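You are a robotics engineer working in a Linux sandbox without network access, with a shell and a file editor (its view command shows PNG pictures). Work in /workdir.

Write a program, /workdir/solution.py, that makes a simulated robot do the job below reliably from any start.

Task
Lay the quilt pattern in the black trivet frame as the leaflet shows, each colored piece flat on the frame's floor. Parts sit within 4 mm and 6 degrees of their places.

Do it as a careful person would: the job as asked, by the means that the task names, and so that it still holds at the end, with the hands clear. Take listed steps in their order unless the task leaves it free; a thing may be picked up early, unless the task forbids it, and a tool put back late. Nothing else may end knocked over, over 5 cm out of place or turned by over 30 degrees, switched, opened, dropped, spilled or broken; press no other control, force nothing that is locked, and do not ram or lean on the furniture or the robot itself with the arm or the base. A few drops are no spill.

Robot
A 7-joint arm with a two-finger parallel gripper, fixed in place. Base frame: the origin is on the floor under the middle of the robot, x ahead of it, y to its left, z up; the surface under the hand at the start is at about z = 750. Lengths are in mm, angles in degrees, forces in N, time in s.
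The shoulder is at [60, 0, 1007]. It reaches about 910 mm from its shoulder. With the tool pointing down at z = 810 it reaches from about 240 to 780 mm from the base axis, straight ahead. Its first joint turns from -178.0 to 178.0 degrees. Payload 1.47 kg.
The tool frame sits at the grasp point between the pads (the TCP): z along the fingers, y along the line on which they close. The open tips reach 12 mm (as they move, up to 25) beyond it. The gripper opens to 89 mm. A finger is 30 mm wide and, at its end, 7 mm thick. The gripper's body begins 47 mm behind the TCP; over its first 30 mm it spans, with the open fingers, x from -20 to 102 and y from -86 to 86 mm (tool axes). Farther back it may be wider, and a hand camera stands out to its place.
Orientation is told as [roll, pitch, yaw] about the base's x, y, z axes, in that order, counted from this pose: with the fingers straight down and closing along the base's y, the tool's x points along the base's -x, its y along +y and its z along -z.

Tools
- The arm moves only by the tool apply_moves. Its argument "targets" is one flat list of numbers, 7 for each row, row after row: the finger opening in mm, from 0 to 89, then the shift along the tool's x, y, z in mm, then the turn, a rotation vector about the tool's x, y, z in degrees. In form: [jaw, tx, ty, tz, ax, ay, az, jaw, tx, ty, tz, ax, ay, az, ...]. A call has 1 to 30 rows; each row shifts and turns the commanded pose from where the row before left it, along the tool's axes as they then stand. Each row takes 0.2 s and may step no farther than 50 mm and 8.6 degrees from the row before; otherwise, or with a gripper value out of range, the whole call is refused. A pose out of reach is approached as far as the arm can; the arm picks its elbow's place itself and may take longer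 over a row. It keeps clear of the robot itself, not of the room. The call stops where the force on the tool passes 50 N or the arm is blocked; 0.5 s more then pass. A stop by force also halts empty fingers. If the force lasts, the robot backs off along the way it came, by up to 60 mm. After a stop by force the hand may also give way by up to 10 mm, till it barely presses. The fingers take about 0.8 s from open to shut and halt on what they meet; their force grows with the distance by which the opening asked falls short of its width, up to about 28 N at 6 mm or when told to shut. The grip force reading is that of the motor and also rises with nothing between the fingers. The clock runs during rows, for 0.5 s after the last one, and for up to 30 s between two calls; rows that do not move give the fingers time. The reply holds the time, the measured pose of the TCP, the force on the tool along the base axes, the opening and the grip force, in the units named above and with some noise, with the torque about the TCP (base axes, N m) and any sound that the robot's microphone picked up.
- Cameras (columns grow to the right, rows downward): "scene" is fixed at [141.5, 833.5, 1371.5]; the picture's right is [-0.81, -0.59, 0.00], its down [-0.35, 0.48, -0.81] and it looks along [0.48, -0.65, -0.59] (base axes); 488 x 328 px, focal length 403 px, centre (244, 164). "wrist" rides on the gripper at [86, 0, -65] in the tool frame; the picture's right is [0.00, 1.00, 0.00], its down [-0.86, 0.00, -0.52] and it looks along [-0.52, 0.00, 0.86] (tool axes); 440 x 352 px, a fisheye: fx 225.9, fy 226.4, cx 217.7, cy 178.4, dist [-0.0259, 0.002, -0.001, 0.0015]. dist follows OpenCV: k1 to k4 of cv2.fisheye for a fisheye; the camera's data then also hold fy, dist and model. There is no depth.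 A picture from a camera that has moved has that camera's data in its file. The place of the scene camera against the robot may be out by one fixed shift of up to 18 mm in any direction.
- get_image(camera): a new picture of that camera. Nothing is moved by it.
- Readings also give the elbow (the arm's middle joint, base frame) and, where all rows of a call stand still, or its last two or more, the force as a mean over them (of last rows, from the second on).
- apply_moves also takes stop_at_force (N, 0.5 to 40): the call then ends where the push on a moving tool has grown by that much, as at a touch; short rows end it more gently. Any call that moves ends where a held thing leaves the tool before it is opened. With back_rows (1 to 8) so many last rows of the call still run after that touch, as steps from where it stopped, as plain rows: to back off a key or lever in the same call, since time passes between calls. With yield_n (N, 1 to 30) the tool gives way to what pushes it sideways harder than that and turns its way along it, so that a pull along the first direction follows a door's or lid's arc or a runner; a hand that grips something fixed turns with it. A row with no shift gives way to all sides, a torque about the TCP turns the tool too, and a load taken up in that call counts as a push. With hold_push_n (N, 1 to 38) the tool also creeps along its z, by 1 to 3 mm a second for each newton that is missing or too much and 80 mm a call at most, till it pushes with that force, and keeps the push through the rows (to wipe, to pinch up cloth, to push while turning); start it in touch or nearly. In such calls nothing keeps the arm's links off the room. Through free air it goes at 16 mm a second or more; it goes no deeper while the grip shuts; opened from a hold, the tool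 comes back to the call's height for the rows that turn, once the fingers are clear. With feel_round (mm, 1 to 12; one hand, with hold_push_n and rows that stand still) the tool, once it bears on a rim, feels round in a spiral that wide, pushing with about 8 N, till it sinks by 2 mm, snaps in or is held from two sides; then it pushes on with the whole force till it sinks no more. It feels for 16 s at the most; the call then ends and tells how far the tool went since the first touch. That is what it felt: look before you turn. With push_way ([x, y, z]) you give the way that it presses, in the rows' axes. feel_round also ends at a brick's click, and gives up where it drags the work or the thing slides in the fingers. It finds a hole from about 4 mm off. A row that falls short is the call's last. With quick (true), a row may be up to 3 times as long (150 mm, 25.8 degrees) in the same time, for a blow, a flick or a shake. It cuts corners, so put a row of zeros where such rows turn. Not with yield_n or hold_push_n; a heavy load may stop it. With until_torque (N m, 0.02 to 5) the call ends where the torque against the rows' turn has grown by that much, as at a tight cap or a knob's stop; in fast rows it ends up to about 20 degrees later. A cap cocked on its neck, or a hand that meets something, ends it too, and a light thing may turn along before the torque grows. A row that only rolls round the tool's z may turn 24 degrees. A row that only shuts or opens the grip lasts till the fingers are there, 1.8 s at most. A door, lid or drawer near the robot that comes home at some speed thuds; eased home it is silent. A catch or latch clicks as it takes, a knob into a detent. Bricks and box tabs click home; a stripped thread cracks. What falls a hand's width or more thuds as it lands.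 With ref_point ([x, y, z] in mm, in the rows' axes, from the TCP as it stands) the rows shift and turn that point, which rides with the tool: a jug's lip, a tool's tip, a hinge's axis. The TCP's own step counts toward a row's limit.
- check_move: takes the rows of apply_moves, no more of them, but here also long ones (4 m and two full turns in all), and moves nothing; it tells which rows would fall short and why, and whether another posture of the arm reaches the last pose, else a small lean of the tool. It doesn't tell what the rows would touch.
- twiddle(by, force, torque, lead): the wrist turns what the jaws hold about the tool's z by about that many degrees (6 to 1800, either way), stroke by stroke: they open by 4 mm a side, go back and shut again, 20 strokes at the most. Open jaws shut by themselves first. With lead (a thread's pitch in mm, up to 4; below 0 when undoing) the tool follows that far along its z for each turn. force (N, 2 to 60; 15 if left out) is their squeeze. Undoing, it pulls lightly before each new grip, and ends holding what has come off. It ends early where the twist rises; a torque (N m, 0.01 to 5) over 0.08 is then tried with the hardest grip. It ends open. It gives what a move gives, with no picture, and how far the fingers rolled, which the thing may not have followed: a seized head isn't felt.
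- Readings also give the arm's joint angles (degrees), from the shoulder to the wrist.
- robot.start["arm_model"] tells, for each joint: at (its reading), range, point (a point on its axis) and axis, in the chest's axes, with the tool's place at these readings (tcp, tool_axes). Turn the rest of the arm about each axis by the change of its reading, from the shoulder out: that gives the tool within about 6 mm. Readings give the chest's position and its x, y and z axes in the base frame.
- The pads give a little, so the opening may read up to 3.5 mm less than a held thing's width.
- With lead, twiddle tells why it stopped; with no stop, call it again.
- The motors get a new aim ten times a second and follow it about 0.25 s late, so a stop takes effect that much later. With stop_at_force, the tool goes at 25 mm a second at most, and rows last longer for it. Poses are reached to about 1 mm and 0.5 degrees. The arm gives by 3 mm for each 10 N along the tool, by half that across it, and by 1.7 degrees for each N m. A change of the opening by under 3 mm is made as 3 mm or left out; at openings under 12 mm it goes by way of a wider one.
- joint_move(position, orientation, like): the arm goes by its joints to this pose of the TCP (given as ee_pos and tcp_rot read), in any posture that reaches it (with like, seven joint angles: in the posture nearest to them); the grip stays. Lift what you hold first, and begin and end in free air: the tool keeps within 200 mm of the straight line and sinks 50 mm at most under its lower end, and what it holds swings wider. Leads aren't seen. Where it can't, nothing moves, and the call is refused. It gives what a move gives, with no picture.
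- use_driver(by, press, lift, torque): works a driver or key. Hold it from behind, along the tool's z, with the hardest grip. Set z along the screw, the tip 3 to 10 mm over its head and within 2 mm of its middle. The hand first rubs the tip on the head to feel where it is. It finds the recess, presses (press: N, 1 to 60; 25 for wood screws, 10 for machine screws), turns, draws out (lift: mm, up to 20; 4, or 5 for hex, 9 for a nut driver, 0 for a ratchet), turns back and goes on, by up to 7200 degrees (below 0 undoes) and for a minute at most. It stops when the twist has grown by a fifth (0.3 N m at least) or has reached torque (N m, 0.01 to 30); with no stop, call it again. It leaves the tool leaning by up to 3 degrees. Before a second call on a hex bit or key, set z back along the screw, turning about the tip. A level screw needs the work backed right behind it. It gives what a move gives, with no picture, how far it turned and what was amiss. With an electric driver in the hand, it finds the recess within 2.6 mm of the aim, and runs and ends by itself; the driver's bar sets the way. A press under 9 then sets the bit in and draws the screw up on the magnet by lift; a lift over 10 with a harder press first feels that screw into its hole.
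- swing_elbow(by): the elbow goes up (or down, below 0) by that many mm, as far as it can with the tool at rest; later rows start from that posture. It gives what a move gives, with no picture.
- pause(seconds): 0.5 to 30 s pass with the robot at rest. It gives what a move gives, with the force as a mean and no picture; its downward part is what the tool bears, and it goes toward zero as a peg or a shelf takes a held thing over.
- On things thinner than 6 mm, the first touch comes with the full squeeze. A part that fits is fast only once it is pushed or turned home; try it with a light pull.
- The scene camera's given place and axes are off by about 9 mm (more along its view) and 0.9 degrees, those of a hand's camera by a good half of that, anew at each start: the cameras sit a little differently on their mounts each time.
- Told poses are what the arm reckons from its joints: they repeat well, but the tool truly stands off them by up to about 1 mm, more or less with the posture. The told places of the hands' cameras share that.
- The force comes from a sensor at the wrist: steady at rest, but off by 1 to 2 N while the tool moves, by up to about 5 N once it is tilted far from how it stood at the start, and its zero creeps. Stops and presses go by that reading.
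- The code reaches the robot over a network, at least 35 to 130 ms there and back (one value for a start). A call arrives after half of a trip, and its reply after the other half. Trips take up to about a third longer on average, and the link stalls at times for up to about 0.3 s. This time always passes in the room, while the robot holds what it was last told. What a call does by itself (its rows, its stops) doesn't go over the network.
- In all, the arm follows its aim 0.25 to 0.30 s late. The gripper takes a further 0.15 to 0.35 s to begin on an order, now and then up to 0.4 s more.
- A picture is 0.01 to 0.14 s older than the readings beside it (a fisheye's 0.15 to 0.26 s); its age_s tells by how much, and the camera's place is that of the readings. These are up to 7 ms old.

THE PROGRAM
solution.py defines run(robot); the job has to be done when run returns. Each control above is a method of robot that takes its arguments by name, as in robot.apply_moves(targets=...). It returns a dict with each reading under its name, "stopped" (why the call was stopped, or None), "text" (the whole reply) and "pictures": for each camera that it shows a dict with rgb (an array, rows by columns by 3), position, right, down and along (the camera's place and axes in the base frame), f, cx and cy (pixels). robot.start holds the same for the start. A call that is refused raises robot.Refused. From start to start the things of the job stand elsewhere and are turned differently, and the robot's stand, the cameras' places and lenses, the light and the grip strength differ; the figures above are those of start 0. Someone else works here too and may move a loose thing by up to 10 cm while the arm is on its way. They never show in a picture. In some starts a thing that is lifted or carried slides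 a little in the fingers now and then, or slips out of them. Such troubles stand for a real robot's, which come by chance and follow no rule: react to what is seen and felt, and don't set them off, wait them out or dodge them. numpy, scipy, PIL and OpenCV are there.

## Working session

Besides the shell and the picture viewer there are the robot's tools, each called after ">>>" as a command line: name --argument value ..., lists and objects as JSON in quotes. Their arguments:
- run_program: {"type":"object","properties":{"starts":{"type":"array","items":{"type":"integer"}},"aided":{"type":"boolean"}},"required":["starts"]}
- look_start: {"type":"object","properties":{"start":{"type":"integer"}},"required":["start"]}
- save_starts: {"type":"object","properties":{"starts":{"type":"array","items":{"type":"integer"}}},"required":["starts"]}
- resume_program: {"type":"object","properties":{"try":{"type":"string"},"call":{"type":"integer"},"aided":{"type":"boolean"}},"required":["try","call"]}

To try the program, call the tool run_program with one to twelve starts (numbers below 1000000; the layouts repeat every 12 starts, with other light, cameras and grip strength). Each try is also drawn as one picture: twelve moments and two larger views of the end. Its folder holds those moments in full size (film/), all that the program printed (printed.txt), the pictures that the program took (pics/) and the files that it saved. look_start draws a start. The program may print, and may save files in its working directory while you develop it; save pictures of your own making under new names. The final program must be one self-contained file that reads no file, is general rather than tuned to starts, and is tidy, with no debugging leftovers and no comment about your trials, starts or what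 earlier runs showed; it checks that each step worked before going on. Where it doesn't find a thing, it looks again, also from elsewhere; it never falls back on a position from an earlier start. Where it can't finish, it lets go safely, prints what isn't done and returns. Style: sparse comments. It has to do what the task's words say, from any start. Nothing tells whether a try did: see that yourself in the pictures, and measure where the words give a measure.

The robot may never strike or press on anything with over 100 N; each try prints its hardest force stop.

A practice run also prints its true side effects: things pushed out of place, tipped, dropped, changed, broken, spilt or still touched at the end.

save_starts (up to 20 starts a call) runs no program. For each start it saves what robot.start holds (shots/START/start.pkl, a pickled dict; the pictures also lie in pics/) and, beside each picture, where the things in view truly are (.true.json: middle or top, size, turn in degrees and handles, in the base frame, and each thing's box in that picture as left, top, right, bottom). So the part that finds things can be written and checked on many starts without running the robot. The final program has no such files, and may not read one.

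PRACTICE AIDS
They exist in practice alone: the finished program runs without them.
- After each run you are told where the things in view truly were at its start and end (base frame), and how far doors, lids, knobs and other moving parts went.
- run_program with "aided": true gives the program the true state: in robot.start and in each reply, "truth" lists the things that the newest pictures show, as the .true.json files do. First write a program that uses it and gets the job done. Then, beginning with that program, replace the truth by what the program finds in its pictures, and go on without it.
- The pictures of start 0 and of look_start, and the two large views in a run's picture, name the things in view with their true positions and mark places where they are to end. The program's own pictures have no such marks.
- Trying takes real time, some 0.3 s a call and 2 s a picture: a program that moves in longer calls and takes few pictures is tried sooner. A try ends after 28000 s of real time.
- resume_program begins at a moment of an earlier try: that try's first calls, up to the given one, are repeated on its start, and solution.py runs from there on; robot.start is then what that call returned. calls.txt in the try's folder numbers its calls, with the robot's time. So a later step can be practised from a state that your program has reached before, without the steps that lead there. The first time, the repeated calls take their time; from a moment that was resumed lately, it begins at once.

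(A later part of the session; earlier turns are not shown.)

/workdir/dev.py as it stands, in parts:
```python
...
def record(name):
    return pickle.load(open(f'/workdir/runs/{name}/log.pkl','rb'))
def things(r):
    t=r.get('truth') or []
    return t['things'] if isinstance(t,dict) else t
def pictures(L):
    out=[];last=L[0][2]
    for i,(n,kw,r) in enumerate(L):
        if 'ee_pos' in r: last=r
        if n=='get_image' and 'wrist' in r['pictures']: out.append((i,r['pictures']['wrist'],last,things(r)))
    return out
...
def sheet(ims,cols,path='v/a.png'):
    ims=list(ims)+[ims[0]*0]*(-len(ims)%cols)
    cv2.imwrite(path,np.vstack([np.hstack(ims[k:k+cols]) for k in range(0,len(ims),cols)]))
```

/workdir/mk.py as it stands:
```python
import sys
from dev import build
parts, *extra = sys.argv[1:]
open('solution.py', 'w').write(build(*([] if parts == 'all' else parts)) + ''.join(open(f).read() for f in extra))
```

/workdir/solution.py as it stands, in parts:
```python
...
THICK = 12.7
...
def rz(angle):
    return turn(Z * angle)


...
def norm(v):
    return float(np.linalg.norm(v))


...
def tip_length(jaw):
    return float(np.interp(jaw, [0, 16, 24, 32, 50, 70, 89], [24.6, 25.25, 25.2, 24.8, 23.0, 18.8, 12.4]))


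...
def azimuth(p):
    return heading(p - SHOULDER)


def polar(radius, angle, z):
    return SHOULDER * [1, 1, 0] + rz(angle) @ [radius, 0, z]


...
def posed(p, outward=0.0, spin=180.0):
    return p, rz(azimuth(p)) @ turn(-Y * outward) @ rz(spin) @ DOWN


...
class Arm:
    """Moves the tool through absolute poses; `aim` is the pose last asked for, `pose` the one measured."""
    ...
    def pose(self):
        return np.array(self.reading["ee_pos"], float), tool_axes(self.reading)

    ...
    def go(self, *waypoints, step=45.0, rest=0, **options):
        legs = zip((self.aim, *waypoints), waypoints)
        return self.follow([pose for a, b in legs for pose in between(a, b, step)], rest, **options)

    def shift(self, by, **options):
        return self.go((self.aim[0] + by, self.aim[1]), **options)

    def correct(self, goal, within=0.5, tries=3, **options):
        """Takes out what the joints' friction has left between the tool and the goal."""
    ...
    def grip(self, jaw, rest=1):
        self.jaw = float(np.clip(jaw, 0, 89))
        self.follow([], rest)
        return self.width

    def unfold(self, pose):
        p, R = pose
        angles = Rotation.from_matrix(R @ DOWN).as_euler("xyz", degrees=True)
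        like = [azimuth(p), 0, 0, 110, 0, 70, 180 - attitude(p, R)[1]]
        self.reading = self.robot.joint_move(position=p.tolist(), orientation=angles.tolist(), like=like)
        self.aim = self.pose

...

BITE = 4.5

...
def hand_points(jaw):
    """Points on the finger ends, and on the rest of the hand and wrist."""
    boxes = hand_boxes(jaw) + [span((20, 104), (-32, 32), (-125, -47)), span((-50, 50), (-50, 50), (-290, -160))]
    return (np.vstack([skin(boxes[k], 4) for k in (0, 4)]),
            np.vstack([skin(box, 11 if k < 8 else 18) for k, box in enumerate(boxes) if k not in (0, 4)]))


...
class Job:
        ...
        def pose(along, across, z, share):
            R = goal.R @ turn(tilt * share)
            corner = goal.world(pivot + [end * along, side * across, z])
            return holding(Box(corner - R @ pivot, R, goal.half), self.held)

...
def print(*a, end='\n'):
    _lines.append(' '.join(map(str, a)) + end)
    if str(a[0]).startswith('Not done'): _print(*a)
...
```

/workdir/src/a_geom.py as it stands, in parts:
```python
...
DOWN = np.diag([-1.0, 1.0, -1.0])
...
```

```bash
cd /workdir && cat > x2.py <<'E'


def run(robot):
    arm = Arm(robot)
    arm.unfold(posed(polar(430, 0, 1000)))
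    arm.grip(0, 3)
    def where(near):
        r = robot.get_image(camera='wrist'); t = r['truth']; t = t['things'] if isinstance(t, dict) else t
        b = min(t, key=lambda o: norm(np.array(o.get('middle', [0, 0, 0]))[:2] - near[:2]))
        return np.array(b['middle'], float), [v for k, v in b.items() if k.startswith('turn')]
    def show(tag): print(tag, arm.pose[0].round(1), arm.reading['contact_force'], arm.reading['stopped'])
    # top drags: sideways, lengthwise, leaning
    for c, yaw, way, lean in [((552, 343, 764.4), 90, (-1, 0, 0), 0), ((601, 311, 764.4), 90, (0, -1, 0), 0), ((699, 335, 764.4), 90, (-1, 0, 0), 35), ((746, 379, 756.4), 77, (0, 1, 0), 35)]:
        c, way = np.array(c), np.array(way, float)
        R = posed(c, lean, (yaw - azimuth(c)) % 180 + 90 * 0 + (0 if (yaw - azimuth(c)) % 180 > 90 else 180) if not lean else 180)[1]
        ends = hand_points(0)[0] @ R.T
        low = ends[ends[:, 2] < ends[:, 2].min() + 0.5].mean(0)
        p = c + Z * THICK / 2 - low
        arm.go((p + Z * 60, R)); print('before', where(c))
        arm.go((p + Z * 5, R), step=12); arm.go((p - Z * 5, R), step=1.5, stop_at_force=3); show('touch')
        arm.shift(-Z * 0.7); show('press')
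        for _ in range(2):
            arm.shift(way * 10, step=4); show('drag')
        arm.shift(Z * 50, step=15); print('after', where(c + way * 10))
    # side push with the back of the closed fingers
    c = np.array([632, -49, 764.4]); n = rz(74) @ Y
    R = posed(c, 0, (74 - azimuth(c)) % 180 + 180)[1]
    p = c + n * 19 + Z * (tip_length(0) - 3)
    arm.go((p + Z * 60, R)); print('before', where(c))
    arm.go((p, R), step=5, stop_at_force=4); arm.correct((p, R)); show('down')
    arm.shift(-n * 20, step=4); show('push'); print('finger', (arm.pose[0] - c) @ n)
    arm.shift(n * 4); arm.shift(Z * 50, step=15); a = where(c); print('after', a, (a[0] - c) @ n)
E
python3 mk.py abcdef x2.py && sed -i 's/^BITE = 4.5/BITE = 4.5/' solution.py
```

```text
(no output)
```

>>> run_program --starts '[0]' --aided true

```text
start 0: the program crashed; ended at 10 s after 4 calls; force stops 0; side effects: none; picture: runs/012_start0/film.png
truly, at the start (base frame, mm): trivet frame middle [571.0, 110.0, 756.0], turned -90.0 degrees; square inlay block middle [683.0, -289.0, 763.0], turned 66.0 degrees; short inlay log middle [526.0, 257.0, 764.0], turned 84.0 degrees; long inlay log middle [573.0, -75.0, 764.0], turned -90.0 degrees; short inlay log middle [525.0, 467.0, 764.0], turned 143.0 degrees; long inlay log middle [670.0, 438.0, 764.0], turned -5.0 degrees; short inlay log middle [483.0, -250.0, 764.0], turned 103.0 degrees; long inlay log middle [601.0, 311.0, 764.0], turned -90.0 degrees; short inlay log middle [652.0, 245.0, 763.0], turned 82.0 degrees; long inlay log middle [704.0, -207.0, 764.0], turned 81.0 degrees; short inlay log middle [746.0, 379.0, 756.0], turned -103.0 degrees; long inlay log middle [684.0, 504.0, 764.0], turned -137.0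 degrees; short inlay log middle [699.0, 335.0, 764.0], turned -90.0 degrees; long inlay log middle [632.0, -49.0, 764.0], turned 74.0 degrees; short inlay log middle [552.0, 343.0, 764.0], turned -90.0 degrees; long inlay log middle [565.0, -257.0, 764.0], turned -79.0 degrees
truly, at the end (base frame, mm): trivet frame middle [571.0, 110.0, 756.0], turned -90.0 degrees; square inlay block middle [683.0, -289.0, 763.0], turned 66.0 degrees; short inlay log middle [526.0, 257.0, 764.0], turned 84.0 degrees; long inlay log middle [573.0, -75.0, 764.0], turned -90.0 degrees; short inlay log middle [525.0, 467.0, 764.0], turned 143.0 degrees; long inlay log middle [670.0, 438.0, 764.0], turned -5.0 degrees; short inlay log middle [483.0, -250.0, 764.0], turned 103.0 degrees; long inlay log middle [601.0, 311.0, 764.0], turned -90.0 degrees; short inlay log middle [652.0, 245.0, 763.0], turned 82.0 degrees; long inlay log middle [704.0, -207.0, 764.0], turned 81.0 degrees; short inlay log middle [746.0, 379.0, 756.0], turned -103.0 degrees; long inlay log middle [684.0, 504.0, 764.0], turned -137.0 degrees; short inlay log middle [699.0, 335.0, 764.0], turned -90.0 degrees; long inlay log middle [632.0, -49.0, 764.0], turned 74.0 degrees; short inlay log middle [552.0, 343.0, 764.0], turned -90.0 degrees; long inlay log middle [565.0, -257.0, 764.0], turned -79.0 degrees
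Traceback (most recent call last):
  File "solution.py", line 970, in run
    arm.go((p + Z * 60, R)); print('before', where(c))
                                             ~~~~~^^^
  File "solution.py", line 961, in where
    return np.array(b['middle'], float), [v for k, v in b.items() if k.startswith('turn')]
                    ~^^^^^^^^^^
KeyError: 'middle'
```

```bash
cd /workdir && python3 -c "
from dev import *
L=record('007_start1')
for n,kw,r in L:
    if things(r): print(things(r)[:2]); break
"; ls shots/0 shots/0/pics 2>/dev/null; head -c 600 shots/0/pics/*scene.true.json
```

```text
[{'name': 'trivet frame', 'centre': [481.0, 102.0, 756.0], 'size': [170.0, 170.0, 12.0], 'yaw': -150.0, 'tilt': 0, 'foot_top_z': [750.0, 762.0]}, {'name': 'square inlay block', 'centre': [632.0, -130.0, 764.0], 'size': [24.0, 24.0, 13.0], 'yaw': -157.0, 'tilt': 0, 'foot_top_z': [758.0, 771.0]}]
shots/0:
pics
start.pkl

shots/0/pics:
000_scene.json
000_scene.png
000_scene.true.json
000_wrist.json
000_wrist.png
000_wrist.true.json
{"time_s": 0.0, "things": [{"name": "trivet frame", "centre": [571.0, 110.0, 756.0], "size": [170.0, 170.0, 12.0], "yaw": -90.0, "tilt": 0, "foot_top_z": [750.0, 762.0], "box": [234, 136, 325, 193]}, {"name": "square inlay block", "centre": [683.0, -289.0, 763.0], "size": [24.0, 24.0, 13.0], "yaw": 66.0, "tilt": 32, "foot_top_z": [749.0, 776.0], "box": [310, 87, 321, 94]}, {"name": "short inlay log", "centre": [526.0, 257.0, 764.0], "size": [24.0, 16.0, 13.0], "yaw": 84.0, "tilt": 0, "foot_top_z": [758.0, 771.0], "box": [256, 191, 269, 203]}, {"name": "long inlay log", "centre": [573.0, -75.0,
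```

```bash
cd /workdir && sed -i "s/o.get('middle', \[0, 0, 0\])/o['centre']/; s/return np.array(b\['middle'\], float), .*/return np.array(b['centre'], float), b['yaw'], b['tilt']/" x2.py && python3 mk.py abcdef x2.py
```

```text
(no output)
```

>>> run_program --starts '[0]' --aided true

```text
start 0: the program ran to its end; ended at 61 s after 48 calls; force stops 0; side effects: none; picture: runs/013_start0/film.png
truly, at the start (base frame, mm): trivet frame middle [571.0, 110.0, 756.0], turned -90.0 degrees; square inlay block middle [683.0, -289.0, 763.0], turned 66.0 degrees; short inlay log middle [526.0, 257.0, 764.0], turned 84.0 degrees; long inlay log middle [573.0, -75.0, 764.0], turned -90.0 degrees; short inlay log middle [525.0, 467.0, 764.0], turned 143.0 degrees; long inlay log middle [670.0, 438.0, 764.0], turned -5.0 degrees; short inlay log middle [483.0, -250.0, 764.0], turned 103.0 degrees; long inlay log middle [601.0, 311.0, 764.0], turned -90.0 degrees; short inlay log middle [652.0, 245.0, 763.0], turned 82.0 degrees; long inlay log middle [704.0, -207.0, 764.0], turned 81.0 degrees; short inlay log middle [746.0, 379.0, 756.0], turned -103.0 degrees; long inlay log middle [684.0, 504.0, 764.0], turned -137.0 degrees; short inlay log middle [699.0, 335.0, 764.0], turned -90.0 degrees; long inlay log middle [632.0, -49.0, 764.0], turned 74.0 degrees; short inlay log middle [552.0, 343.0, 764.0], turned -90.0 degrees; long inlay log middle [565.0, -257.0, 764.0], turned -79.0 degrees
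truly, at the end (base frame, mm): trivet frame middle [571.0, 110.0, 756.0], turned -90.0 degrees; square inlay block middle [683.0, -290.0, 763.0], turned 66.0 degrees; short inlay log middle [526.0, 257.0, 764.0], turned 84.0 degrees; long inlay log middle [573.0, -75.0, 764.0], turned -90.0 degrees; short inlay log middle [525.0, 467.0, 764.0], turned 143.0 degrees; long inlay log middle [670.0, 438.0, 764.0], turned -5.0 degrees; short inlay log middle [483.0, -250.0, 764.0], turned 103.0 degrees; long inlay log middle [600.0, 292.0, 764.0], turned -90.0 degrees; short inlay log middle [652.0, 244.0, 763.0], turned 82.0 degrees; long inlay log middle [704.0, -207.0, 764.0], turned 81.0 degrees; short inlay log middle [746.0, 397.0, 756.0], turned -103.0 degrees; long inlay log middle [684.0, 504.0, 764.0], turned -137.0 degrees; short inlay log middle [679.0, 335.0, 764.0], turned -90.0 degrees; long inlay log middle [650.0, -53.0, 764.0], turned 75.0 degrees; short inlay log middle [534.0, 343.0, 764.0], turned -90.0 degrees; long inlay log middle [565.0, -257.0, 764.0], turned -79.0 degrees
before (array([552., 343., 764.]), -90.0, 0)
touch [552.6 342.9 795.2] [-0.2, -0.1, 0.2] stopped in row 6: the force on the tool changed by as much as was asked; the commanded pose now lies on the row's line, as far along as the tool got
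press [552.7 343.1 795.2] [-0.4, -0.4, 2.2] None
drag [542.6 342.9 795. ] [0.6, -0.5, 2.0] None
drag [533.4 342.4 795.3] [0.8, -1.2, 2.8] None
after (array([534., 343., 764.]), -90.0, 0)
before (array([601., 311., 764.]), -90.0, 0)
touch [601.6 310.8 795.2] [-0.4, -0.3, 0.6] stopped in row 7: the force on the tool changed by as much as was asked; the commanded pose now lies on the row's line, as far along as the tool got
press [601.8 310.9 795.2] [-0.4, -0.5, 1.8] None
drag [601.3 301.6 795.2] [0.4, 1.0, 2.8] None
drag [601.  291.6 795.1] [-0.2, 0.6, 2.6] None
after (array([600., 292., 764.]), -90.0, 0)
before (array([699., 335., 764.]), -90.0, 0)
touch [696.8 334.7 799.2] [0.3, 0.0, 0.0] stopped in row 6: the force on the tool changed by as much as was asked; the commanded pose now lies on the row's line, as far along as the tool got
press [696.8 334.7 799.2] [0.1, 0.1, 1.3] None
drag [686.9 334.8 799.3] [1.4, 0.1, 1.9] None
drag [677.  334.8 799.3] [1.5, 0.3, 2.2] None
after (array([679., 335., 764.]), -90.0, 0)
before (array([746., 379., 756.]), -103.0, 0)
touch [744.6 378.6 791.3] [0.1, 0.2, 0.3] stopped in row 7: the force on the tool changed by as much as was asked; the commanded pose now lies on the row's line, as far along as the tool got
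press [744.7 378.7 791.3] [0.4, 0.6, 1.2] None
drag [744.9 388.  791.3] [0.7, -0.7, 2.2] None
drag [745.  397.4 791.2] [0.3, -1.0, 2.2] None
after (array([746., 397., 756.]), -103.0, 0)
before (array([632., -49., 764.]), 74.0, 0)
down [614.4 -43.9 787.4] [0.7, 0.1, 5.7] None
push [632.2 -48.6 787.2] [-2.4, 0.8, 6.2] None
finger -0.0819973968609082
after (array([650., -53., 764.]), 75.0, 0) -18.40525995015774
```

```bash
cd /workdir && cat > x3.py <<'E'


def run(robot):
    arm = Arm(robot)
    arm.unfold(posed(polar(430, 0, 1000)))
    for jaw, yaw, start in ((0, 90, 22), (21, 90, 32), (0, 180, 24)):
        arm.grip(jaw, 3)
        R = rz(yaw) @ DOWN
        arm.go((np.array([486 - start, 110, 830]), R))
        for d in (2, 4, 6, 8, 10.5) if yaw == 90 else (3, 10.5):
            goal = (np.array([486 - start, 110, 762 - d + tip_length(jaw)]), R)
            arm.go(goal, step=10); arm.correct(goal)
            f0 = np.array(arm.reading['contact_force'])
            arm.shift(X * 20, step=1, stop_at_force=2.5)
            arm.shift(X * 0.7)
            print(jaw, arm.width, yaw, 'depth %.1f' % (762 + tip_length(jaw) - arm.pose[0][2]), 'half %.1f' % (486 - arm.pose[0][0] - arm.width / 2 * (yaw == 90)), (arm.reading['contact_force'] - f0).round(1))
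            arm.go(goal, step=10)
        arm.shift(Z * 40)
E
python3 mk.py abcdef x3.py && python3 - <<'E'
import cv2
im=cv2.imread('/workdir/start0/pics/000_wrist.png');print(im.shape)
from dev import *
L=record('011_start0');P=pictures(L)
ims=[cv2.resize((np.clip(P[k][1]['rgb'][150:352,100:340,::-1]/255*1.8,0,1)**.7*255).astype('uint8'),None,fx=2.6,fy=2.6,interpolation=cv2.INTER_CUBIC) for k in (22,30)]
sheet(ims,2)
E
```

```text
(352, 440, 3)
```

>>> run_program --starts '[0]' --aided true

```text
start 0: the program ran to its end; ended at 108 s after 74 calls; force stops 0; side effects: none; picture: runs/014_start0/film.png
truly, at the start (base frame, mm): trivet frame middle [571.0, 110.0, 756.0], turned -90.0 degrees; square inlay block middle [683.0, -289.0, 763.0], turned 66.0 degrees; short inlay log middle [526.0, 257.0, 764.0], turned 84.0 degrees; long inlay log middle [573.0, -75.0, 764.0], turned -90.0 degrees; short inlay log middle [525.0, 467.0, 764.0], turned 143.0 degrees; long inlay log middle [670.0, 438.0, 764.0], turned -5.0 degrees; short inlay log middle [483.0, -250.0, 764.0], turned 103.0 degrees; long inlay log middle [601.0, 311.0, 764.0], turned -90.0 degrees; short inlay log middle [652.0, 245.0, 763.0], turned 82.0 degrees; long inlay log middle [704.0, -207.0, 764.0], turned 81.0 degrees; short inlay log middle [746.0, 379.0, 756.0], turned -103.0 degrees; long inlay log middle [684.0, 504.0, 764.0], turned -137.0 degrees; short inlay log middle [699.0, 335.0, 764.0], turned -90.0 degrees; long inlay log middle [632.0, -49.0, 764.0], turned 74.0 degrees; short inlay log middle [552.0, 343.0, 764.0], turned -90.0 degrees; long inlay log middle [565.0, -257.0, 764.0], turned -79.0 degrees
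truly, at the end (base frame, mm): trivet frame middle [571.0, 110.0, 756.0], turned -90.0 degrees; short inlay log middle [526.0, 257.0, 764.0], turned 84.0 degrees; long inlay log middle [573.0, -75.0, 764.0], turned -90.0 degrees; short inlay log middle [525.0, 467.0, 764.0], turned 143.0 degrees; long inlay log middle [670.0, 438.0, 764.0], turned -5.0 degrees; short inlay log middle [483.0, -250.0, 764.0], turned 103.0 degrees; long inlay log middle [601.0, 311.0, 764.0], turned -90.0 degrees; short inlay log middle [652.0, 245.0, 763.0], turned 82.0 degrees; long inlay log middle [704.0, -207.0, 764.0], turned 81.0 degrees; short inlay log middle [746.0, 379.0, 756.0], turned -103.0 degrees; long inlay log middle [684.0, 504.0, 764.0], turned -137.0 degrees; short inlay log middle [699.0, 335.0, 764.0], turned -90.0 degrees; long inlay log middle [632.0, -49.0, 764.0], turned 74.0 degrees; short inlay log middle [552.0, 343.0, 764.0], turned -90.0 degrees; long inlay log middle [565.0, -257.0, 764.0], turned -79.0 degrees; short inlay log middle [495.0, -137.0, 764.0], turned -115.0 degrees
0 0.0 90 depth 2.3 half 5.5 [-1.8 -0.5  0.6]
0 0.0 90 depth 4.2 half 6.7 [-2.   0.9  0.7]
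0 0.0 90 depth 6.4 half 6.6 [-2.1 -0.7  0.8]
0 0.0 90 depth 7.7 half 6.7 [-2.2 -1.1  1.6]
0 0.0 90 depth 10.0 half 13.0 [-2.6 -1.3  1. ]
21 20.8 90 depth 1.9 half 2.6 [-1.8 -0.2  0.8]
21 20.8 90 depth 3.8 half 6.0 [-1.8  0.1  0. ]
21 20.8 90 depth 6.0 half 5.8 [-1.9 -1.5  0.3]
21 20.4 90 depth 8.2 half 13.0 [-2.1 -0.8  1.5]
21 20.4 90 depth 10.6 half 14.2 [-1.8  0.   0.2]
0 0.0 180 depth 3.4 half 15.0 [-2.2 -1.1  0. ]
0 0.0 180 depth 10.7 half 15.6 [-2.8 -0.6  0.5]
```

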